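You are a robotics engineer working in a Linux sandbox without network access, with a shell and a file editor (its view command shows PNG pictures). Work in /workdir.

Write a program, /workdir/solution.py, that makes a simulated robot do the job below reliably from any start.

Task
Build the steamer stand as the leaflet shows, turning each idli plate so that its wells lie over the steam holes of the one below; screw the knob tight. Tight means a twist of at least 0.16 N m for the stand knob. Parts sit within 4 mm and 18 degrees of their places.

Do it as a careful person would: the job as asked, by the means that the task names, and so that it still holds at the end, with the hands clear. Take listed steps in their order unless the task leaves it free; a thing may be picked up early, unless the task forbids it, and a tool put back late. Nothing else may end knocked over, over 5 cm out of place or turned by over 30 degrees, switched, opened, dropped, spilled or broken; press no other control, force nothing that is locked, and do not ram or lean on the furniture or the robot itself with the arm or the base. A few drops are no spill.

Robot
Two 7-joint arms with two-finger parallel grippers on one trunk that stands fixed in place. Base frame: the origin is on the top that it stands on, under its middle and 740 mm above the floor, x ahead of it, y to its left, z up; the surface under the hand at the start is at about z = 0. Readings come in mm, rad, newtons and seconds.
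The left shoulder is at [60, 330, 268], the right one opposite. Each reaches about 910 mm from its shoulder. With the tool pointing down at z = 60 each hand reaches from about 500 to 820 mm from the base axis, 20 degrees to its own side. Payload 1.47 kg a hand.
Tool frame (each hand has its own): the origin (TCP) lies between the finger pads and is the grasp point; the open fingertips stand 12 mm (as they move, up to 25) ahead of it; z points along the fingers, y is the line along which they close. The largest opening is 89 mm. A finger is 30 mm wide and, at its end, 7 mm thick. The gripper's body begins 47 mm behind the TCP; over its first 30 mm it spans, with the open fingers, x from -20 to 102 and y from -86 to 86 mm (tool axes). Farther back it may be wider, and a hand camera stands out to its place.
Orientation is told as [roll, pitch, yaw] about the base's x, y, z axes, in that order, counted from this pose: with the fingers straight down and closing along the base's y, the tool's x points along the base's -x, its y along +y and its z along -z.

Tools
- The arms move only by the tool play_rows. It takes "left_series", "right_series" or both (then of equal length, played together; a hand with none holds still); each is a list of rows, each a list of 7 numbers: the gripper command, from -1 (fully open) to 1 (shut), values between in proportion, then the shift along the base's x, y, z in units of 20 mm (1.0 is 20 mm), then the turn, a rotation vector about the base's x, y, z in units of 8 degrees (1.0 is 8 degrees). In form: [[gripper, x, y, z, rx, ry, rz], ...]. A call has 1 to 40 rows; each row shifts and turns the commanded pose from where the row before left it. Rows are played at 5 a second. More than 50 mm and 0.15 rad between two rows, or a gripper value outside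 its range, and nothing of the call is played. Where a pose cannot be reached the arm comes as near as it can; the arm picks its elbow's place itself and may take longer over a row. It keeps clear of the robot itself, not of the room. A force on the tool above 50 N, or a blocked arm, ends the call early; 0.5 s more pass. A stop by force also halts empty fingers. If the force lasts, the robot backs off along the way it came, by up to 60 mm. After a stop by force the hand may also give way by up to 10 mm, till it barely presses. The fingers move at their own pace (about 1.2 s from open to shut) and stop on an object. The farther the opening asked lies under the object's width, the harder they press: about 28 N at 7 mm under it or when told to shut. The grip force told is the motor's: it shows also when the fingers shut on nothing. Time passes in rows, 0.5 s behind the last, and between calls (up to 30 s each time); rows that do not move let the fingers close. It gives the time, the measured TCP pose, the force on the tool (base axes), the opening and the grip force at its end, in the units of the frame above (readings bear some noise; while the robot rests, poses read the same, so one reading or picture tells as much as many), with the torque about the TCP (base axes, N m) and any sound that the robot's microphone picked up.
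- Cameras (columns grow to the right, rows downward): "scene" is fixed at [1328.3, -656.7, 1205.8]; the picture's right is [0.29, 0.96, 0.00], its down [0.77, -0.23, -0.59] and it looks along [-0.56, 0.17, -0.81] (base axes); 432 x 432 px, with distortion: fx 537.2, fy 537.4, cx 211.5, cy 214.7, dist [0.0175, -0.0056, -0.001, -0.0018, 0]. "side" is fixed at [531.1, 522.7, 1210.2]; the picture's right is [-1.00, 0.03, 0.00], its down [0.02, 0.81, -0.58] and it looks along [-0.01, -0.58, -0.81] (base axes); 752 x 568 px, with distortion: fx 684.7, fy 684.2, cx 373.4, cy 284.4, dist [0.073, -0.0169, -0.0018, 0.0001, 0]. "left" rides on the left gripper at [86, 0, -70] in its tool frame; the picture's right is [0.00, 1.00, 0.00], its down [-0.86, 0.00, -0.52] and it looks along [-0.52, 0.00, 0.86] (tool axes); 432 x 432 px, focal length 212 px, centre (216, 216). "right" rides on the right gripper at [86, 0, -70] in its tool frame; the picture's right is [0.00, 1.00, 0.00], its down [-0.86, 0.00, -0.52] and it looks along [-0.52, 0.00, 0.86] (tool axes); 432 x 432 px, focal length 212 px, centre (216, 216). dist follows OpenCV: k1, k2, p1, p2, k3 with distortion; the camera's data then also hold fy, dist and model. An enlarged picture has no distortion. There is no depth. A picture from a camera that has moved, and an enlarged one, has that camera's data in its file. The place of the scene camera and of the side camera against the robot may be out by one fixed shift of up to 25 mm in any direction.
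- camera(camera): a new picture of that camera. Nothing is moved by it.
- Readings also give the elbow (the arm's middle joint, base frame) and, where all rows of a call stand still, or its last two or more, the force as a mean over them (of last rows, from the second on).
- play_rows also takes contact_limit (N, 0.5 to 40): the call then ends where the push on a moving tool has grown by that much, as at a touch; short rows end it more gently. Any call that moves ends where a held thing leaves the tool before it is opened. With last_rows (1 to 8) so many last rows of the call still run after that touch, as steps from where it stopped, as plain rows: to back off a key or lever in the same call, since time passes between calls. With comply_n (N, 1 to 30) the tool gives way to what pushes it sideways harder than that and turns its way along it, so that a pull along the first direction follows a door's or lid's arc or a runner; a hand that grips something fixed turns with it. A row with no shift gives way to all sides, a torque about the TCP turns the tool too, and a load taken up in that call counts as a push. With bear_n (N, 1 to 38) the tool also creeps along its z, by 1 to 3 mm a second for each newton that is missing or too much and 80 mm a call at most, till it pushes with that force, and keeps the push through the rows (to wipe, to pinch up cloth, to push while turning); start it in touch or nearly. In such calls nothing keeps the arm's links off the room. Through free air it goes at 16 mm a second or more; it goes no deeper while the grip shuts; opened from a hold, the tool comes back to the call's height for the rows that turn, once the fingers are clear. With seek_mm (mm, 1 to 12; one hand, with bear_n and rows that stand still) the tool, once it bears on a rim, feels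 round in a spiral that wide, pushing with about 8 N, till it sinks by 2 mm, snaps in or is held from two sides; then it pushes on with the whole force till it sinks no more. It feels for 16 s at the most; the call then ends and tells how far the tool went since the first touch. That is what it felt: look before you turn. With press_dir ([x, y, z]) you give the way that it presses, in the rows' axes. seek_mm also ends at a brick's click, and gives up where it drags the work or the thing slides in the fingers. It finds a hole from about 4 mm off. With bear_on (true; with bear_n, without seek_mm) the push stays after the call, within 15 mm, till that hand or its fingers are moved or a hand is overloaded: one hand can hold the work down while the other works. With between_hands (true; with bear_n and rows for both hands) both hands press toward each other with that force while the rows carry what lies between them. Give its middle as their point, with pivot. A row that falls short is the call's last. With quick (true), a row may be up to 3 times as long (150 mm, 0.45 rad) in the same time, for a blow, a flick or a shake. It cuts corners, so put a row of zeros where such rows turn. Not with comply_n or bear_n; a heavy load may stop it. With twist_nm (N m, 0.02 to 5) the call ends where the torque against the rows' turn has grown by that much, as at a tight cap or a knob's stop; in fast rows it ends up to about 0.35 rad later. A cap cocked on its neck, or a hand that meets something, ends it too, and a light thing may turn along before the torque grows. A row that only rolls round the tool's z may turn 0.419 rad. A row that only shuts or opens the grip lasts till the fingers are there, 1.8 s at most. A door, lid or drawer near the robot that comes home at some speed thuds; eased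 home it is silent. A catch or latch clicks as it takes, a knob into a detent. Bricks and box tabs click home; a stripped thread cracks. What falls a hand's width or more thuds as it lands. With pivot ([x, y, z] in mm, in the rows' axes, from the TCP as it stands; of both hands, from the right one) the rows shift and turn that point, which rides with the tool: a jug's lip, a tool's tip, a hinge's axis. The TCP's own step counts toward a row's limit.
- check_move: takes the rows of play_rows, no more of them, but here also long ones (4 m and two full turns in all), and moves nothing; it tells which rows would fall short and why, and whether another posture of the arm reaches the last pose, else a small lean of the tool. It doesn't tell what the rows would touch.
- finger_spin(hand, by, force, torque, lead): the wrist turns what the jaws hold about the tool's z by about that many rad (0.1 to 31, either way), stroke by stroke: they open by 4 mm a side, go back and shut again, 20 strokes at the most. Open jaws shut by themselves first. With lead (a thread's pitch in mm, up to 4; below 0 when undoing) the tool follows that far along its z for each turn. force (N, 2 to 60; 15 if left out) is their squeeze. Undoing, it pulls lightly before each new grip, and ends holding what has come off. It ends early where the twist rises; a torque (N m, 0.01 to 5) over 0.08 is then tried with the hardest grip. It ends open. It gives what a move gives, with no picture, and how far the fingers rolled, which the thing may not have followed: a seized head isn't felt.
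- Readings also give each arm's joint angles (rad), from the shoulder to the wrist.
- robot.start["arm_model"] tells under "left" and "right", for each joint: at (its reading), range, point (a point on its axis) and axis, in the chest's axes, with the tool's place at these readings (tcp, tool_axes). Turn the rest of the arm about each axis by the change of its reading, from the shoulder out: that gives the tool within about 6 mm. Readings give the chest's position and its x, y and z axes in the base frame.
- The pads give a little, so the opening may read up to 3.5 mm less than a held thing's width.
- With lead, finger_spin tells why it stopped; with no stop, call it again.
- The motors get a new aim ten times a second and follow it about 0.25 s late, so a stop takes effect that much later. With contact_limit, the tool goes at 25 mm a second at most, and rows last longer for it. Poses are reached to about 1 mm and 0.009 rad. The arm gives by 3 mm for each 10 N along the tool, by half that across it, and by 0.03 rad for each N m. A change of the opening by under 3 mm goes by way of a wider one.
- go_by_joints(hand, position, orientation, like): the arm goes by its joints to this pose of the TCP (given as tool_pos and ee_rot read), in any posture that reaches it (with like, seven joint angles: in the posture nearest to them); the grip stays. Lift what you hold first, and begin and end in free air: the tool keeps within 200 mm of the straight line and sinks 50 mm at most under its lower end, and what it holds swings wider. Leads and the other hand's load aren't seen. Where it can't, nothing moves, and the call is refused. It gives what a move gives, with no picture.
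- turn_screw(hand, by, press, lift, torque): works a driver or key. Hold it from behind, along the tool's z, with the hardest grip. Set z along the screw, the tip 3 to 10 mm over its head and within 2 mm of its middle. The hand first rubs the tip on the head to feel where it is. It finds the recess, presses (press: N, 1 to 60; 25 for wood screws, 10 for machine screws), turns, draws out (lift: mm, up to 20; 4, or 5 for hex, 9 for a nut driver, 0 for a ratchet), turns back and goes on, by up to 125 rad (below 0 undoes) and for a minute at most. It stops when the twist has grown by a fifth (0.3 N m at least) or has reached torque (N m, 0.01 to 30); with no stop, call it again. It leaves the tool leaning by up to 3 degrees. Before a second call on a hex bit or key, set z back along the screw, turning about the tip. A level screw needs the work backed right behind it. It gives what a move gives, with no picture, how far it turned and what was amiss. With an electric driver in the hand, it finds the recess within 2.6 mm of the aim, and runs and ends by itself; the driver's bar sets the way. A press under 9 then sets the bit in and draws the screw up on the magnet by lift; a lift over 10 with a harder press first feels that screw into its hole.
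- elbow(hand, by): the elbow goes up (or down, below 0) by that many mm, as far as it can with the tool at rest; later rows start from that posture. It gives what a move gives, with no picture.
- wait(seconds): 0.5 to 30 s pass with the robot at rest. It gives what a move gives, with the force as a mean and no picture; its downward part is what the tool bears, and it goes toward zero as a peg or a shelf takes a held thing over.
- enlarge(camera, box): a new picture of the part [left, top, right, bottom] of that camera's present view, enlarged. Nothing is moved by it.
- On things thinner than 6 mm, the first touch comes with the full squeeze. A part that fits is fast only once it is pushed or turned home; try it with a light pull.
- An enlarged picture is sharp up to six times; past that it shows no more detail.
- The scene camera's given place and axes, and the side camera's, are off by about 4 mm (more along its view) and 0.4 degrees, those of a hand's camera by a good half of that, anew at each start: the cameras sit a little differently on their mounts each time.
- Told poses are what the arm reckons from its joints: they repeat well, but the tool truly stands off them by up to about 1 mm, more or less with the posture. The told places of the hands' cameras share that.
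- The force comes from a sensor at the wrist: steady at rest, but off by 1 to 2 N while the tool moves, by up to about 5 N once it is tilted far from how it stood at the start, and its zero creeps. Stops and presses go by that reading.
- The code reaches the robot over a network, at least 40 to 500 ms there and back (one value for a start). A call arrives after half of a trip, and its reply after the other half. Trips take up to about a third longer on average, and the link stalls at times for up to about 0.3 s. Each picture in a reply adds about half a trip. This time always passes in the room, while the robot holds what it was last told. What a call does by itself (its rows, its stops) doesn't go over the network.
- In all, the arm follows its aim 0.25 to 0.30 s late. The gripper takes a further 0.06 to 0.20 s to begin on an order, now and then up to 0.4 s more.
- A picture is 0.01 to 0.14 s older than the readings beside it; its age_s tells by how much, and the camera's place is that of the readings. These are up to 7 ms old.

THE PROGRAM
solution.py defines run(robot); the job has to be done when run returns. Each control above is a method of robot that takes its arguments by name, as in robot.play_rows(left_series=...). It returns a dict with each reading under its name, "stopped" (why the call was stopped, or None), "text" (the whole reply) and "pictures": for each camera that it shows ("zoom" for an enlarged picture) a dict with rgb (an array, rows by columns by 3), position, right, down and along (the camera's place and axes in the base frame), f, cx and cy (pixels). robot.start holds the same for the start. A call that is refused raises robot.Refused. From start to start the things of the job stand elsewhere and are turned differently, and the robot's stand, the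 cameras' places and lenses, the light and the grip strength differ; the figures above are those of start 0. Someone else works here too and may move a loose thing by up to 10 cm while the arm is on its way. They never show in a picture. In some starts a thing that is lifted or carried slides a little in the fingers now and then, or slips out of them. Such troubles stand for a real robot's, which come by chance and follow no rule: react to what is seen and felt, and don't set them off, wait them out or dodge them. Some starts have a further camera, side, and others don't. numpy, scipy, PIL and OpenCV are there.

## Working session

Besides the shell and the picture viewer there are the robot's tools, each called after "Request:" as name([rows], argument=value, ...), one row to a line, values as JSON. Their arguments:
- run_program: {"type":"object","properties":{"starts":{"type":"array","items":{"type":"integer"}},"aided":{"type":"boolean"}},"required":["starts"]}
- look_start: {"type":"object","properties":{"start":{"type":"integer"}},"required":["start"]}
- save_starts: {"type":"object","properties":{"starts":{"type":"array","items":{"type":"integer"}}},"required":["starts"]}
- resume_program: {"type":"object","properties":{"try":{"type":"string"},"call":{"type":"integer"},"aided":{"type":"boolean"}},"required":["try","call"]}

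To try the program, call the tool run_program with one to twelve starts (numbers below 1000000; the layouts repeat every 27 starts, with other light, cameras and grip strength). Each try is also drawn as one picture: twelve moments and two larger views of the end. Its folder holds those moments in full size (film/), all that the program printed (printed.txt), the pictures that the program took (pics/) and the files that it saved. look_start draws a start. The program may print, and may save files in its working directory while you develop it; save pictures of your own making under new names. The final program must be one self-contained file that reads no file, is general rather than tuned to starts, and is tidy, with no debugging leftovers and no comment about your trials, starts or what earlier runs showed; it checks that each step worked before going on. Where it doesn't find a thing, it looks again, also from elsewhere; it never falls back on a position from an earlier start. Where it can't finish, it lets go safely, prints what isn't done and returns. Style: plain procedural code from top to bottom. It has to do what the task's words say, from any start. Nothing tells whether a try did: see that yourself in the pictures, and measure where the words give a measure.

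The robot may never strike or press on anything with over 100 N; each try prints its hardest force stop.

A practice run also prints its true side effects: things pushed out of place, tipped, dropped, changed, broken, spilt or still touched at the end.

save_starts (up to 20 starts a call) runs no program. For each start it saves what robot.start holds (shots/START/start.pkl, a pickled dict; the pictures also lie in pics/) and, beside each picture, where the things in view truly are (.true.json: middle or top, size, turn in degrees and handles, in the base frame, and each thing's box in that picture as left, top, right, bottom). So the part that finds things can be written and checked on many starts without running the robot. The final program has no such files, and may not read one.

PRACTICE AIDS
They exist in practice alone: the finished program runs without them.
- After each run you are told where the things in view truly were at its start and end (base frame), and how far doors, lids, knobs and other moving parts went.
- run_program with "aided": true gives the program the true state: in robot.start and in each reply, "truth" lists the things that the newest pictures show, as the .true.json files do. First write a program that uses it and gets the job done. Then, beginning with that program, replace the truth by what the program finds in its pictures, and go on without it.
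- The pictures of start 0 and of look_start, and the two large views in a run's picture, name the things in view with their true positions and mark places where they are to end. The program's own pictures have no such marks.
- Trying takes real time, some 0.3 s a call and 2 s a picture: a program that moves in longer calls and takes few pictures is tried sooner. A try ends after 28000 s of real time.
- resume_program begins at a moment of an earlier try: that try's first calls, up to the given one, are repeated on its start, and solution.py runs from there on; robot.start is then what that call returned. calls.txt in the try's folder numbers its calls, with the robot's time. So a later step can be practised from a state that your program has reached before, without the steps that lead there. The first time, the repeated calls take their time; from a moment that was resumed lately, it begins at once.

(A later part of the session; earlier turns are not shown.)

```bash
cd /workdir && ls -la . dev && cat dev/mk.sh
```

```text
.:
total 100
drwxr-xr-x  9 agent agent  4096 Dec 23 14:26 .
drwxr-xr-x 22 root  root   4096 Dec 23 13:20 ..
drwxr-xr-x  2 agent agent  4096 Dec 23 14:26 __pycache__
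drwxr-xr-x  2 agent agent  4096 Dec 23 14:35 dev
drwxr-xr-x  2 agent agent  4096 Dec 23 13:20 pics
drwxr-xr-x 35 agent agent  4096 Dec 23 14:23 runs
drwxr-xr-x 42 agent agent  4096 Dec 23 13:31 shots
-rw-r--r--  1 agent agent 59704 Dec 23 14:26 solution.py
drwxr-xr-x  3 agent agent  4096 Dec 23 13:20 start0
drwxr-xr-x  2 agent agent  4096 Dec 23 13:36 view

dev:
total 192
drwxr-xr-x 2 agent agent  4096 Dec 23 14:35 .
drwxr-xr-x 9 agent agent  4096 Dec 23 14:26 ..
-rw-r--r-- 1 agent agent  2822 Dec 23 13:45 base.py
-rw-r--r-- 1 agent agent  1162 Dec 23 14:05 cal8.pkl
-rw-r--r-- 1 agent agent  2170 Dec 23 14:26 dbg.py
-rw-r--r-- 1 agent agent  1420 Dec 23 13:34 e1.py
-rw-r--r-- 1 agent agent  2738 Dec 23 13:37 e2.py
-rw-r--r-- 1 agent agent  2489 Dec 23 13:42 e3.py
-rw-r--r-- 1 agent agent  4366 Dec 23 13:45 e4.py
-rw-r--r-- 1 agent agent  1583 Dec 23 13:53 e5.py
-rw-r--r-- 1 agent agent   311 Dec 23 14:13 e6.py
-rw-r--r-- 1 agent agent   747 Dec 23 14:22 e7.py
-rw-r--r-- 1 agent agent  1829 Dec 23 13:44 kin0.py
-rw-r--r-- 1 agent agent  1777 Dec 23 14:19 lg.py
-rw-r--r-- 1 agent agent   752 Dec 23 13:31 list.py
-rw-r--r-- 1 agent agent   224 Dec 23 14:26 mk.sh
-rw-r--r-- 1 agent agent  2493 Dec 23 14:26 p0.py
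-rw-r--r-- 1 agent agent 11231 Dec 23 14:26 p1.py
-rw-r--r-- 1 agent agent 16093 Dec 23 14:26 p2.py
-rw-r--r-- 1 agent agent 10686 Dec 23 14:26 p3.py
-rw-r--r-- 1 agent agent 17247 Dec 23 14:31 p4.py
-rw-r--r-- 1 agent agent   540 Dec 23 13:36 sheet.py
-rw-r--r-- 1 agent agent   958 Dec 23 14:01 t1.py
-rw-r--r-- 1 agent agent   761 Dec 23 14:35 t10.py
-rw-r--r-- 1 agent agent  1014 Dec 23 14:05 t2.py
-rw-r--r-- 1 agent agent  1162 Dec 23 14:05 t3.py
-rw-r--r-- 1 agent agent   558 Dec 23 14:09 t4.py
-rw-r--r-- 1 agent agent   826 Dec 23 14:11 t5.py
-rw-r--r-- 1 agent agent   946 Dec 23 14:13 t6.py
-rw-r--r-- 1 agent agent  1466 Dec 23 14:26 t7.py
-rw-r--r-- 1 agent agent   363 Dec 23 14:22 t8.py
-rw-r--r-- 1 agent agent  3001 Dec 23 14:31 t9.py
-rw-r--r-- 1 agent agent   725 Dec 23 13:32 truth.py
-rw-r--r-- 1 agent agent  2906 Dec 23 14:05 tv.py
-rw-r--r-- 1 agent agent  1835 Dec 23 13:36 util.py
-rw-r--r-- 1 agent agent   408 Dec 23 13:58 v8.py
cd /workdir/dev; if [ "$1" = final ]; then cat p0.py p1.py p2.py p3.py p4.py > ../solution.py; else cat p0.py p1.py p2.py p3.py p4.py $1 dbg.py > ../solution.py; fi; python -m py_compile ../solution.py; wc -l ../solution.py
```

```bash
cd /workdir && cat dev/p0.py dev/p1.py
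```

```text
"""Builds the steamer stand with the right arm, guided by its hand camera.

Lengths are in mm. A pose is a pair of a position and a rotation matrix in the base frame.
A thing is a dict with its kind and its pose ("pos", "rot"). The origin of a part is the lower
mouth of its hole, and its z runs up along that hole.
"""
import cv2
import numpy as np
from scipy.ndimage import map_coordinates, maximum_filter
from scipy.optimize import least_squares
from scipy.spatial.transform import Rotation

X, Y, Z = np.eye(3)


# ---------------------------------------------------------------- geometry

def unit(vectors):
    return vectors / np.maximum(np.linalg.norm(vectors, axis=-1, keepdims=True), 1e-9)


def turned(rotvec):
    return Rotation.from_rotvec(rotvec).as_matrix()


def about(axis, degrees):
    return turned(axis * np.radians(degrees))


def rotvec_of(rot):
    return Rotation.from_matrix(rot).as_rotvec()


def swing(source, target):
    """The shortest turn from one direction to another, as a rotation vector."""
    normal = np.cross(source, target)
    return unit(normal) * np.arctan2(np.linalg.norm(normal), source @ target)


def heading(vector):
    return np.degrees(np.arctan2(vector[1], vector[0]))


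def wrapped(degrees, period=360):
    return (degrees + period / 2) % period - period / 2


def apart(a, b):
    """The distance between two points, seen from above."""
    return np.linalg.norm((a - b)[..., :2], axis=-1)


def circle(radius, z, count, x=0.0, y=0.0, lobes=0.0):
    angles = np.arange(count) * 2 * np.pi / count
    radii = radius + lobes * np.cos(8 * angles)
    return np.column_stack([x + radii * np.cos(angles), y + radii * np.sin(angles), np.full(count, float(z))])


def polyline(corners, step):
    corners = np.array(corners, float)
    return np.vstack([np.linspace(a, b, int(np.linalg.norm(b - a) / step), endpoint=False)
                      for a, b in zip(corners, corners[1:])])


def thing_at(kind, pos, rot=np.eye(3)):
    return {"kind": kind, "pos": np.array(pos, float), "rot": rot}


def to_tool(pose, thing):
    return {**thing, "pos": (thing["pos"] - pose[0]) @ pose[1], "rot": pose[1].T @ thing["rot"]}


def from_tool(pose, thing):
    return {**thing, "pos": pose[1] @ thing["pos"] + pose[0], "rot": pose[1] @ thing["rot"]}


def pose_that_puts(held, pos, rot):
    """The pose of the tool at which a thing, given in the tool's frame, stands so."""
    tool = rot @ held["rot"].T
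    return pos - tool @ held["pos"], tool


# ---------------------------------------------------------------- what the things look like

def edge(points, face=1, wall=None, bead=0.0):
    """Rows of point, tangent, wall normal, face side and bead radius for a closed edge.

    The edge shows where its face (1 up, -1 down) or its wall faces the camera. wall is the rise
    of that wall's normal in degrees, 0 being outward. A bead's outline lies beside its middle line.
    """
    tangents = unit(np.roll(points, -1, 0) - np.roll(points, 1, 0))
    normals = np.zeros_like(points)
    if wall is not None:
        normals = np.cross(tangents, Z) * np.cos(np.radians(wall)) + Z * np.sin(np.radians(wall))
    return np.column_stack([points, tangents, normals, np.tile([face, bead], (len(points), 1))])


def rim_edges(radius, z, count):
    return [edge(circle(radius, z, count), bead=side) for side in (0.7, -0.7)]


def spacer_edges(length):
    return [edge(circle(8.8, length, 32), 1, 0), edge(circle(5.35, length, 24), 1),
            edge(circle(8.8, 0, 32), -1, 0), edge(circle(5.35, 0, 24), -1)]


def idli_edges():
    edges = [edge(circle(4.45, 1.3, 24)), *rim_edges(69.2, 9.4, 30)]
    for angle in (0, 120, 240):
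        edges.append(edge(circle(25.4, 1.3, 30, x=38) @ about(Z, angle).T))
        for x, y, _ in [(48.3, 0, 0), *circle(8.5, 0, 6, x=48.3)]:
            edges.append(edge(circle(2.3, 1.3, 5, x, y) @ about(Z, angle + 60).T))
    return edges


BOARD_HALF, BOARD_TOP = 162.5, 12.0
BOARD_RIM = polyline([(x * BOARD_HALF, y * BOARD_HALF, BOARD_TOP)
                      for x, y in ((1, 1), (-1, 1), (-1, -1), (1, -1), (1, 1))], 5)
ROD_TOP = 214.0
EDGES = {kind: np.vstack(edges) for kind, edges in {
    "board": [edge(BOARD_RIM[::2], 0, 168), edge(BOARD_RIM[::2] * [1, 1, 0], 0, 0)],
    "leaflet": [edge(polyline([(-30, -210, 60), (0, -210, 2), (0, 210, 2), (-30, 210, 60)], 6))[1:-1]],
    "rim": [edge(circle(69.1, 0, 60))],
    "foot": [edge(circle(60.8, 3.5, 60))],
    "stand": [edge(circle(60.8, 3.5, 60)), edge(circle(13.1, 13, 16))],
    "tip": [edge(circle(3, ROD_TOP, 32), 1, 0), edge(circle(3.9, ROD_TOP - 1.6, 16), 0, 60)],
    "pan": [*rim_edges(69, 21.2, 60), edge(circle(64.5, 3.1, 60), 0, 165), edge(circle(12.3, 3.1, 20), 0, 12),
            edge(circle(8.4, 22, 24)), edge(circle(4.5, 22, 24))],
    "idli": idli_edges(),
    "long": spacer_edges(26),
    "short": spacer_edges(14),
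    "knob": [edge(circle(15.6, 25.5, 64, lobes=0.65), 1, 0), edge(circle(15.8, 11, 32, lobes=0.65), -1, -20),
             edge(circle(9, 0, 24), -1, -40)],
}.items()}
# Round walls, whose outline depends on the viewpoint: radius, lower end, upper end, points a side.
WALLS = {"stand": [(4, 25, 205, 20)], "tip": [(4, 180, 194, 6), (3.95, 197, 211, 8)], "long": [(9, 2, 24, 12)],
         "short": [(9, 2, 12, 8)], "knob": [(16, 12, 24, 8), (9, 1, 7, 4)]}


def outline(thing, eye):
    """The points and tangents of the edges of a thing that show from the eye."""
    eye = (eye - thing["pos"]) @ thing["rot"]
    rows = EDGES[thing["kind"]]
    sight = unit(eye - rows[:, :3])
    facing = (sight[:, 2] * rows[:, 9] > 0.1) | (np.sum(sight * rows[:, 6:9], 1) > 0.1)
    points = [(rows[:, :3] + unit(np.cross(rows[:, 3:6], sight)) * rows[:, 10:])[facing]]
    tangents = [rows[facing, 3:6]]
    for radius, low, high, count in WALLS.get(thing["kind"], []):
        if (high - low) * np.hypot(*unit(eye)[:2]) > 0.55 * radius:
            for side in (radius, -radius):
                points.append(unit(np.cross(Z, eye)) * side + np.outer(np.linspace(low, high, count), Z))
                tangents.append(np.tile(Z, (count, 1)))
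    return np.vstack(points) @ thing["rot"].T + thing["pos"], np.vstack(tangents) @ thing["rot"].T


# ---------------------------------------------------------------- finding things in pictures

def project(view, points):
    local = (points - view["eye"]) @ view["axes"]
    return view["f"] * local[..., :2] / np.maximum(local[..., 2:], 1.0) + view["centre"]


def sight_line(view, pixel):
    return unit(view["axes"] @ np.append((pixel - view["centre"]) / view["f"], 1))


def point_at_height(view, pixel, z):
    ray = sight_line(view, pixel)
    return view["eye"] + ray * (z - view["eye"][2]) / ray[2]


def is_shown(view, pixels):
    return map_coordinates(view["clear"], np.atleast_2d(pixels).T[::-1], order=0) > 0


def drawn_outline(view, thing):
    """The outline's points that the view shows, with their pixels and the edge normals there."""
    points, tangents = outline(thing, view["eye"])
    pixels = project(view, points)
    along = unit(project(view, points + 0.1 * tangents) - pixels)
    shown = is_shown(view, pixels)
    return points[shown], pixels[shown], (along[:, ::-1] * [1, -1])[shown], len(points)


def from_above(view, half=420, scale=1.5):
    """The same view as a camera at that place would see it looking straight down."""
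    size = int(2 * half / scale)
    level = {"eye": view["eye"], "axes": np.diag([1.0, -1.0, -1.0]), "f": view["eye"][2] / scale,
             "centre": np.full(2, size / 2)}
    lens = [np.array([[v["f"], 0, v["centre"][0]], [0, v["f"], v["centre"][1]], [0, 0, 1]]) @ v["axes"].T
            for v in (level, view)]
    warp = lens[0] @ np.linalg.inv(lens[1])
    level["rgb"] = cv2.warpPerspective(view["rgb"], warp, (size, size), borderMode=cv2.BORDER_REPLICATE)
    level["clear"] = cv2.warpPerspective(view["clear"], warp, (size, size), flags=cv2.INTER_NEAREST)
    return level


def edge_field(view, tint=None):
    """Edge directions as complex numbers, near 1 in size on a clear edge.

    With a tint, they point to where that mix of colours grows. Without, their angle is doubled,
    so that it does not matter which side of an edge is the brighter.
    """
    smooth = cv2.GaussianBlur(view["rgb"], (0, 0), 1.5)
    slope = (cv2.Sobel(smooth, -1, 1, 0) + 1j * cv2.Sobel(smooth, -1, 0, 1)) / 8
    field, faint = (np.mean(slope ** 2, 2), 3.0) if tint is None else (slope @ np.float32(tint), 2.0)
    return field / (np.abs(field) + faint) * view["clear"]


def match_map(view, field, thing, reach, power=2):
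    """How well the thing's outline lies on edges, for each shift of up to reach pixels."""
    points, tangents = outline(thing, view["eye"])
    pixels = project(view, points)
    along = unit(project(view, points + 0.1 * tangents) - pixels)
    weights = ((along[:, 1] + 1j * along[:, 0]) ** power).astype(np.complex64)
    size = 2 * reach + 1
    total = np.zeros((size, size), np.float32)
    for (u, v), weight in zip(np.rint(pixels).astype(int) - reach, weights):
        patch = field[max(v, 0):max(v + size, 0), max(u, 0):max(u + size, 0)]
        top, left = max(-v, 0), max(-u, 0)
        total[top:top + patch.shape[0], left:left + patch.shape[1]] += (patch * weight).real
    return total / len(points)


def shifted(view, thing, shift):
    """The thing moved so that it shifts by so many pixels in the view: level, unless seen from the side."""
    sight = outline(thing, view["eye"])[0].mean(0) - view["eye"]
    ray = sight_line(view, project(view, view["eye"] + sight) + shift)
    normal = Z if abs(unit(sight)[2]) > 0.45 else sight
    return {**thing, "pos": thing["pos"] + ray * (sight @ normal) / (ray @ normal) - sight}


def peaks(scores, least, spacing):
    """The pixels of the local maxima of a map, best first."""
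    rows, columns = np.nonzero((scores == maximum_filter(scores, spacing)) & (scores > least))
    return np.column_stack([columns, rows])[np.argsort(-scores[rows, columns])]


def matches(view, field, guesses, reach, power=2):
    """The guesses, each shifted by up to reach mm to where it matches best, the best of them first."""
    found = []
    for guess in guesses:
        depth = (outline(guess, view["eye"])[0].mean(0) - view["eye"]) @ view["axes"][:, 2]
        pixels = int(reach * view["f"] / max(depth, 60))
        _, score, _, at = cv2.minMaxLoc(match_map(view, field, guess, pixels, power))
        found.append({**shifted(view, guess, np.array(at) - pixels), "score": score})
    return sorted(found, key=lambda thing: -thing["score"])


def best(things):
    return max(things, key=lambda thing: thing["score"])


def edge_offsets(view, pixels, normals, reach):
    """How far along each normal the nearest clear edge lies, and how clear it is (0 to 1)."""
    steps = np.arange(-reach - 1, reach + 1.1, 0.5)
    at = (pixels[:, None] + normals[:, None] * steps[:, None]).astype(np.float32)
    aside = (normals[:, None, ::-1] * [1, -1]).astype(np.float32)
    smooth = cv2.GaussianBlur(view["rgb"], (0, 0), 0.8)
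    profile = np.mean([cv2.remap(smooth, at + aside * k, None, cv2.INTER_LINEAR, borderMode=cv2.BORDER_REPLICATE)
                       for k in (-1, 0, 1)], 0)
    slope = np.sqrt(np.mean((profile[:, 2:] - profile[:, :-2]) ** 2, 2))
    before, here, after, steps = slope[:, :-2], slope[:, 1:-1], slope[:, 2:], steps[2:-2]
    merit = np.sqrt(here) * ((here >= before) & (here > after)) * np.exp(-(steps / reach) ** 2)
    peak = np.arange(len(pixels)), merit.argmax(1)
    bend = np.minimum(before[peak] - 2 * here[peak] + after[peak], -1e-6)
    offsets = steps[peak[1]] + np.clip(0.25 * (before[peak] - after[peak]) / bend, -0.25, 0.25)
    return offsets, (merit[peak] > 0) * here[peak] ** 2 / (here[peak] ** 2 + 6)


def fitted(views, guess, slack, axes=np.eye(3)):
    """The pose near the guess at which the thing's outline lies on the edges in all the views.

    slack tells how far off the guess may be along (mm) and about (degrees) the given axes.
    The result's score is the share of the outline that was found.
    """
    thing = dict(guess)
    slack = np.concatenate([slack[:3], np.radians(slack[3:])]) + 1e-6
    change = np.zeros(6)
    for reach in (8, 6, 4, 3, 2, 2):
        slopes, offsets, clarity, expected = [], [], [], 0
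        for view in views:
            points, pixels, normals, count = drawn_outline(view, thing)
            expected += count
            if len(points):
                motions = [*axes.T, *(np.cross(axis, points - thing["pos"]) for axis in axes.T)]
                slopes.append(np.column_stack([np.sum((project(view, points + 1e-3 * motion) - pixels) * normals, 1)
                                               for motion in motions]) * 1e3)
                found = edge_offsets(view, pixels, normals, reach)
                offsets.append(found[0])
                clarity.append(found[1])
        if not slopes:
            return {**guess, "score": 0.0}
        slopes, offsets, clarity = np.vstack(slopes), np.concatenate(offsets), np.concatenate(clarity)
        step = np.zeros(6)
        for _ in range(5):
            weights = 0.2 * clarity / (1 + ((offsets - slopes @ step) / (0.3 * reach)) ** 2) ** 2
            step = np.linalg.solve((slopes.T * weights) @ slopes + np.diag(slack ** -2),
                                   (slopes.T * weights) @ offsets - change / slack ** 2)
        change += step
        thing["pos"] = thing["pos"] + axes @ step[:3]
        thing["rot"] = turned(axes @ step[3:]) @ thing["rot"]
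    on_edge = clarity * np.exp(-((offsets - slopes @ step) / 1.2) ** 2)
    thing["score"] = on_edge.sum() / max(len(on_edge), 0.4 * expected)
    return thing
```

```bash
cd /workdir && cat dev/p2.py
```

```text
# ---------------------------------------------------------------- the arm and the room it needs

DOWN = np.diag([-1.0, 1.0, -1.0])
CAMERA_POS = np.array([85.7, 0.0, -69.9])
CAMERA_AXES = about(Y, -31.15) @ about(Z, 90)
ALONG, OUTWARD = unit(X - Y), unit(X + Y)  # along the table, and away from the wall behind it
ELBOW_ROOM = 140  # how far the elbow may go from the shoulder toward that wall
CRUISE = 320  # a height of the tool that clears everything on the table


def hand_rot(yaw, lean=0.0):
    """The tool pointing down; a lean above 0 raises the camera's side."""
    return about(Z, yaw) @ DOWN @ about(Y, lean)


def arm_of(start):
    model, chest, axes = start["arm_model"]["right"], start["chest position"], np.array(start["chest axes"])
    arm = {"at": np.array(model["at"]), "limits": np.array(model["range"]) + [0.1, -0.1],
           "points": model["point"] @ axes + chest, "axes": unit(model["axis"] @ axes),
           "tcp": model["tcp"] @ axes + chest, "tool": (model["tool_axes"] @ axes).T,
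           "twists": np.zeros((7, 4, 4))}
    arm["limits"][3, 0] = 0.75  # short of a straight elbow
    for twist, point, axis in zip(arm["twists"], arm["points"], arm["axes"]):
        twist[:3] = np.column_stack([np.cross(np.eye(3), axis), np.cross(point, axis)])
    return arm


def arm_at(arm, joints):
    """The tool's pose and the joints' points and axes at these joint angles."""
    angles = (joints - arm["at"])[:, None, None]
    frames = np.eye(4) + np.sin(angles) * arm["twists"] + (1 - np.cos(angles)) * arm["twists"] @ arm["twists"]
    for i in range(1, 7):
        frames[i] = frames[i - 1] @ frames[i]
    rots, shifts = frames[:, :3, :3], frames[:, :3, 3]
    return (rots[6] @ arm["tcp"] + shifts[6], rots[6] @ arm["tool"],
            np.einsum("nij,nj->ni", rots, arm["points"]) + shifts, np.einsum("nij,nj->ni", rots, arm["axes"]))


def joints_for(arm, joints, pose, moving=np.ones(7)):
    """The joint angles near these that give the pose by the moving joints, or None."""
    for _ in range(20):
        pos, rot, points, axes = arm_at(arm, joints)
        error = np.concatenate([(pose[0] - pos) / 1000, 0.3 * rotvec_of(pose[1] @ rot.T)])
        if error @ error < 1e-7:
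            return joints
        jacobian = np.vstack([np.cross(axes, pos - points).T / 1000, 0.3 * axes.T]) * moving
        step = jacobian.T @ np.linalg.solve(jacobian @ jacobian.T + 1e-5 * np.eye(6), error)
        joints = joints + step * min(1, 0.5 / abs(step).max())
    return None


def in_range(arm, joints):
    return joints is not None and np.all((arm["limits"][:, 0] < joints) & (joints < arm["limits"][:, 1]))


def posture(job, pose, swivel=0.0):
    """The joint angles for a pose with the elbow up and the upper arm turned by swivel, or None."""
    bearing = heading(pose[0] - 247 * pose[1][:, 2] - job["shoulder"])
    roll = np.radians(wrapped(bearing - heading(turned(swing(pose[1][:, 2], -Z)) @ pose[1][:, 0])))
    joints = joints_for(job["arm"], np.array([np.radians(bearing) - swivel, 0.2, swivel, 1.7, 0, 1.24, roll]),
                        pose, np.arange(7) != 2)
    if joints is not None:
        joints[6] = wrapped(joints[6], 2 * np.pi)
    return joints if in_range(job["arm"], joints) else None


def fingertips(opening):
    """How far the fingertips stand ahead of the TCP."""
    return np.sqrt(55 ** 2 - (opening / 2 - 9) ** 2) - 30


def gripper_boxes(opening):
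    """The hand as boxes in the tool frame, each a lower and an upper corner; the four pad boxes come first."""
    tip, gap = fingertips(opening), opening / 2
    boxes = []
    for half, thick, back, front in ((15.5, 8, tip - 15, tip), (15.5, 13, tip - 37, tip - 15), (18, 42, -100, tip - 37)):
        boxes += [[(-half, gap, back), (half, gap + thick, front)], [(-half, -gap - thick, back), (half, -gap, front)]]
    return np.array(boxes + [[(-20, -55, -77), (37, 55, -44)], [(-38, -58, -150), (38, 58, -77)],
                             [(-58, -30, -120), (-34, 30, -80)], [(37, -20, -77), (102, 20, -62)],
                             [(37, -20, -140), (111, 20, -77)], [(-46, -80, -295), (46, 46, -150)]])


def box_corners(boxes):
    return np.stack([boxes[:, list(pick), [0, 1, 2]] for pick in np.ndindex(2, 2, 2)], 1)


def box_distance(boxes, points):
    if not len(points):
        return np.inf
    outside = np.maximum(np.maximum(boxes[:, :1] - points, points - boxes[:, 1:]), 0)
    return np.sqrt(np.einsum("bpi,bpi->bp", outside, outside).min())


def post(radius, low, high, count, step):
    return np.vstack([circle(radius, z, count) for z in np.linspace(low, high, int((high - low) / step) + 2)])


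DISC_TOP = np.vstack([circle(radius, 0, count) for radius, count in ((70, 72), (54, 24), (36, 16), (12, 8))])
# Points on the skin of each kind of thing.
SKINS = {
    "board": BOARD_RIM,
    "leaflet": np.array([(3 - 138 * up - back * 60 * (1 - up), y, 267 * up)
                         for up in np.linspace(0, 1, 18) for y in np.linspace(-215, 215, 24)
                         for back in ((0, 1) if abs(y) > 210 else (0,))]),
    "stand": np.vstack([circle(62, 5, 48), circle(40, 9, 16), circle(15, 15, 8), post(4, 15, ROD_TOP, 4, 8)]),
    "pan": np.vstack([DISC_TOP + 22 * Z, circle(67, 2, 48)]),
    "idli": np.vstack([DISC_TOP + 11 * Z, circle(68, 0, 48)]),
    "long": post(9, 0, 26, 12, 20),
    "short": post(9, 0, 14, 12, 20),
    "knob": np.vstack([post(16.5, 11, 26, 20, 20), circle(9, 0, 12)]),
}


def skin(thing):
    return SKINS[thing["kind"]] @ thing["rot"].T + thing["pos"]


def floor_height(boards, points, margin=0.0):
    """The height of what lies under the points: a board or the table."""
    heights = np.zeros(np.shape(points)[:-1])
    for board in boards:
        local = (points - board["pos"]) @ board["rot"]
        heights = np.where(abs(local[..., :2]).max(-1) < BOARD_HALF + margin, BOARD_TOP, heights)
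    return heights


def obstacles(job, but=None):
    """Points on everything that the arm has to keep clear of."""
    foot = job["shoulder"] * [1, 1, 0]
    things = job["boards"] + job["leaflets"] + job["stack"] + [t for t in job["loose"] if t is not but]
    return np.vstack([post(50, 0, 600, 16, 30), post(50, 15, 170, 16, 25) + foot, circle(66, 15, 32) + foot,
                      *map(skin, things)])


def hand_clearance(job, points, pose, boxes):
    """How far the hand is from the points; below 0 if it reaches into the table or a board."""
    corners = box_corners(boxes).reshape(-1, 3) @ pose[1].T + pose[0]
    if np.any(corners[:, 2] < floor_height(job["boards"], corners) + 1):
        return -1.0
    local = (points - pose[0]) @ pose[1]
    return box_distance(boxes, local[np.all((local > boxes.min((0, 1)) - 40) & (local < boxes.max((0, 1)) + 40), 1)])


def arm_clearance(job, points, joints, boxes):
    """How far the arm is from the points and the wall, and the hand from the shoulder."""
    pos, rot, at, axes = arm_at(job["arm"], joints)
    if (at[0] - at[3]) @ OUTWARD > ELBOW_ROOM:
        return -1.0
    kink = at[4] - 342 * axes[4]
    bulges = at[0] + 70 * axes[1], kink - 65 * axes[3], at[4] - 62 * axes[5]
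    links = [(at[0], at[2], 55), (bulges[0], bulges[0] + 130 * axes[2], 55), (at[3] - 65 * axes[3], at[3], 55),
             (kink, at[4], 46), (bulges[1], bulges[1] + 130 * axes[4], 48),
             (bulges[2], bulges[2] - 130 * axes[4], 45), (at[4], pos - 247 * rot[:, 2], 46)]
    tall = points[(points[:, 2] > 60) & (apart(points, at[0]) > 70)]
    gaps = [box_distance(boxes, (at[0] + np.outer([-60, 0], Z) - pos) @ rot) - 65,
            box_distance(boxes, (bulges[0] - pos)[None] @ rot) - 55]
    for a, b, radius in links:
        share = np.clip((tall - a) @ (b - a) / ((b - a) @ (b - a)), 0, 1)
        gaps += [np.linalg.norm(tall - a - np.outer(share, b - a), axis=1).min() - radius, min(a[2], b[2]) - radius - 45]
    return min(gaps)


def straight(start, goal, step=25.0):
    """The poses along a straight way, one for each row."""
    shift, turn = goal[0] - start[0], rotvec_of(goal[1] @ start[1].T)
    count = int(max(np.linalg.norm(shift) / step, np.linalg.norm(turn) / 0.12)) + 1
    return [(start[0] + shift * k / count, turned(turn * k / count) @ start[1]) for k in range(1, count + 1)]


def is_clear(job, joints, pose, points, boxes, margin):
    return hand_clearance(job, points, pose, boxes) >= margin and arm_clearance(job, points, joints, boxes) >= 10


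def can_follow(job, joints, poses, points, boxes, margin):
    """Whether rows through these poses are within reach and clear of the points."""
    for pose in poses:
        before, joints = joints, joints_for(job["arm"], joints, pose)
        if not (in_range(job["arm"], joints) and abs(joints - before).max() < 0.5 and
                is_clear(job, joints, pose, points, boxes, margin)):
            return False
    return True


def hand_boxes(job):
    """The boxes of the hand as it is now, with one round what it holds."""
    boxes = gripper_boxes(job["opening"])
    if job["held"] is None:
        return boxes
    return np.vstack([boxes, [[skin(job["held"]).min(0), skin(job["held"]).max(0)]]])


def within_ring(job, pos, inner, outer):
    """The nearest place whose distance from the shoulder, seen from above, lies between the two."""
    distance = apart(pos, job["shoulder"])
    return pos + unit((pos - job["shoulder"]) * [1, 1, 0]) * (np.clip(distance, inner, outer) - distance)


def way_to(job, goal, joints):
    """The stops (a pose and its joint angles) of a free way to the goal, straight in the joints, or None."""
    points, boxes = obstacles(job), hand_boxes(job)
    if not is_clear(job, joints, goal, points, boxes, 6):
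        return None
    margin = min(25, *(hand_clearance(job, points, pose, boxes) - 5 for pose in (job["pose"], goal)))

    def above(pose, height):
        pose = within_ring(job, np.append(pose[0][:2], max(pose[0][2], height)), 380, 570), pose[1]
        if posture(job, pose) is None:
            pose = pose[0], turned(swing(pose[1][:, 2], -Z)) @ pose[1]
        return pose, posture(job, pose)

    def is_free(a, b):
        count = int((abs(b - a) / [0.05, 0.05, 0.05, 0.06, 0.1, 0.1, 0.2]).max()) + 2
        return all(is_clear(job, angles, arm_at(job["arm"], angles)[:2], points, boxes, margin)
                   for angles in np.linspace(a, b, count + 1)[1:-1])

    up, over, high_up, high_over = (above(pose, z) for z in (CRUISE, CRUISE + 80) for pose in (job["pose"], goal))
    for stops in ([], [up], [over], [up, over], [high_up], [high_over], [high_up, high_over]):
        track = [job["joints"], *(stop[1] for stop in stops), joints]
        if all(angles is not None for angles in track) and all(map(is_free, track, track[1:])):
            return [*stops, (goal, joints)]
    return None


def way_down(job, hover, poses, points, boxes, margin):
    """A way to the hovering pose, in a posture from which rows can go on through the poses, or None."""
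    for swivel in (0.0, 0.7, -0.7):
        joints = posture(job, hover, swivel)
        if joints is not None and can_follow(job, joints, poses, points, boxes, margin):
            way = way_to(job, hover, joints)
            if way:
                return way
    return None


# ---------------------------------------------------------------- moving and looking

def note(job, reply):
    """Keeps the readings of a reply."""
    job["pose"] = (np.array(reply["right_tool_pos"], float),
                   Rotation.from_euler("xyz", reply["right_ee_rot"]).as_matrix() @ DOWN)
    job["joints"] = np.array(reply["right_joint angles"], float)
    job["opening"] = float(reply["right_opening"])
    return reply


def row(grip, shift=(0, 0, 0), turn=(0, 0, 0)):
    return [float(value) for value in (grip, *np.divide(shift, 20), *np.degrees(turn) / 8)]


def play(job, poses, **options):
    """Moves the hand through the poses and tells whether it got to the last."""
    for first in range(0, len(poses), 40):
        part = [job["pose"], *poses[first:first + 40]]
        rows = [row(job["grip"], b[0] - a[0], rotvec_of(b[1] @ a[1].T)) for a, b in zip(part, part[1:])]
        reply = note(job, job["robot"].play_rows(right_series=rows, **options))
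        pos, rot = job["pose"]
        if reply["stopped"] or np.linalg.norm(pos - part[-1][0]) > 6 or np.linalg.norm(rot - part[-1][1]) > 0.05:
            return False
    return True


def shift_by(job, shift, step=25.0, **options):
    return play(job, straight(job["pose"], (job["pose"][0] + shift, job["pose"][1]), step), **options)


def go(job, way):
    """Moves the arm along a way and tells whether it got to its end."""
    for (pos, rot), joints in way:
        try:
            reply = job["robot"].go_by_joints(hand="right", position=pos.tolist(), like=joints.tolist(),
                                              orientation=Rotation.from_matrix(rot @ DOWN).as_euler("xyz").tolist())
        except job["robot"].Refused:
            return False
        if note(job, reply)["stopped"] or np.linalg.norm(job["pose"][0] - pos) > 6:
            return False
    return True


def travel(job, goal):
    way = way_down(job, goal, [], None, None, 0)
    return way is not None and go(job, way)


def set_opening(job, width):
    job["grip"] = float(np.clip(1 - width / 44.5, -1, 1))
    note(job, job["robot"].play_rows(right_series=[row(job["grip"])]))


def camera_at(job, pose):
    """Where the hand's camera is and looks at this pose, with what is known of its mounting error."""
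    axes = pose[1] @ CAMERA_AXES
    return {"eye": pose[0] + pose[1] @ CAMERA_POS + axes @ job["mount"][:3], "axes": axes @ turned(job["mount"][3:]),
            "f": job["lens"]["f"], "centre": np.array([job["lens"]["cx"], job["lens"]["cy"]]) - 0.5, "pose": pose}


def covered(view, things, margin):
    """A mask of where these things lie in a view."""
    mask = np.zeros_like(view["clear"])
    for thing in things:
        points = skin(thing)
        for part in (points[:72], points[72:]) if thing["kind"] == "stand" else (points,):
            cv2.fillConvexPoly(mask, cv2.convexHull(np.int32(project(view, part))), 1)
    return maximum_filter(mask, 2 * margin + 1) > 0


def view_of(job, picture):
    """A picture of the hand's camera, with its true place and a mask of what the hand does not hide."""
    rot = Rotation.from_matrix(np.column_stack([picture["right"], picture["down"], picture["along"]])
                               @ CAMERA_AXES.T).as_matrix()
    pos = picture["position"] - rot @ CAMERA_POS
    view = {**camera_at(job, (pos, rot)), "f": picture["f"], "centre": np.array([picture["cx"], picture["cy"]]) - 0.5,
            "rgb": np.float32(picture["rgb"]), "clear": np.zeros(picture["rgb"].shape[:2], np.uint8)}
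    view["clear"][3:-3, 3:-3] = 1
    for corners in box_corners(gripper_boxes(job["opening"])[:7]):
        corners[:, 2] = np.maximum(corners[:, 2], -75)
        cv2.fillConvexPoly(view["clear"], cv2.convexHull(np.int32(project(view, corners @ rot.T + pos))), 0)
    if job["held"] is not None:
        view["clear"][covered(view, [from_tool(view["pose"], job["held"])], 4)] = 0
    return view


def look(job, point=None, radius=None):
    """A new view: the whole picture, or enlarged to so many mm round a point."""
    if point is None:
        picture = job["robot"].camera(camera="right")["pictures"]["right"]
    else:
        camera, size = camera_at(job, job["pose"]), len(job["lens"]["rgb"])
        depth = max((point - camera["eye"]) @ camera["axes"][:, 2], 30)
        side = int(np.clip(2 * radius * camera["f"] * np.linalg.norm(point - camera["eye"]) / depth ** 2, size / 6, size))
        left, top = (int(value) for value in np.clip(project(camera, point) - side / 2, 0, size - side))
        picture = job["robot"].enlarge(camera="right", box=[left, top, left + side, top + side])["pictures"]["zoom"]
    view = view_of(job, picture)
    job["pose"] = view["pose"]  # the picture tells the pose more finely than the readings do
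    return view


def pose_for_eye(eye, rot):
    return eye - rot @ CAMERA_POS, rot
```

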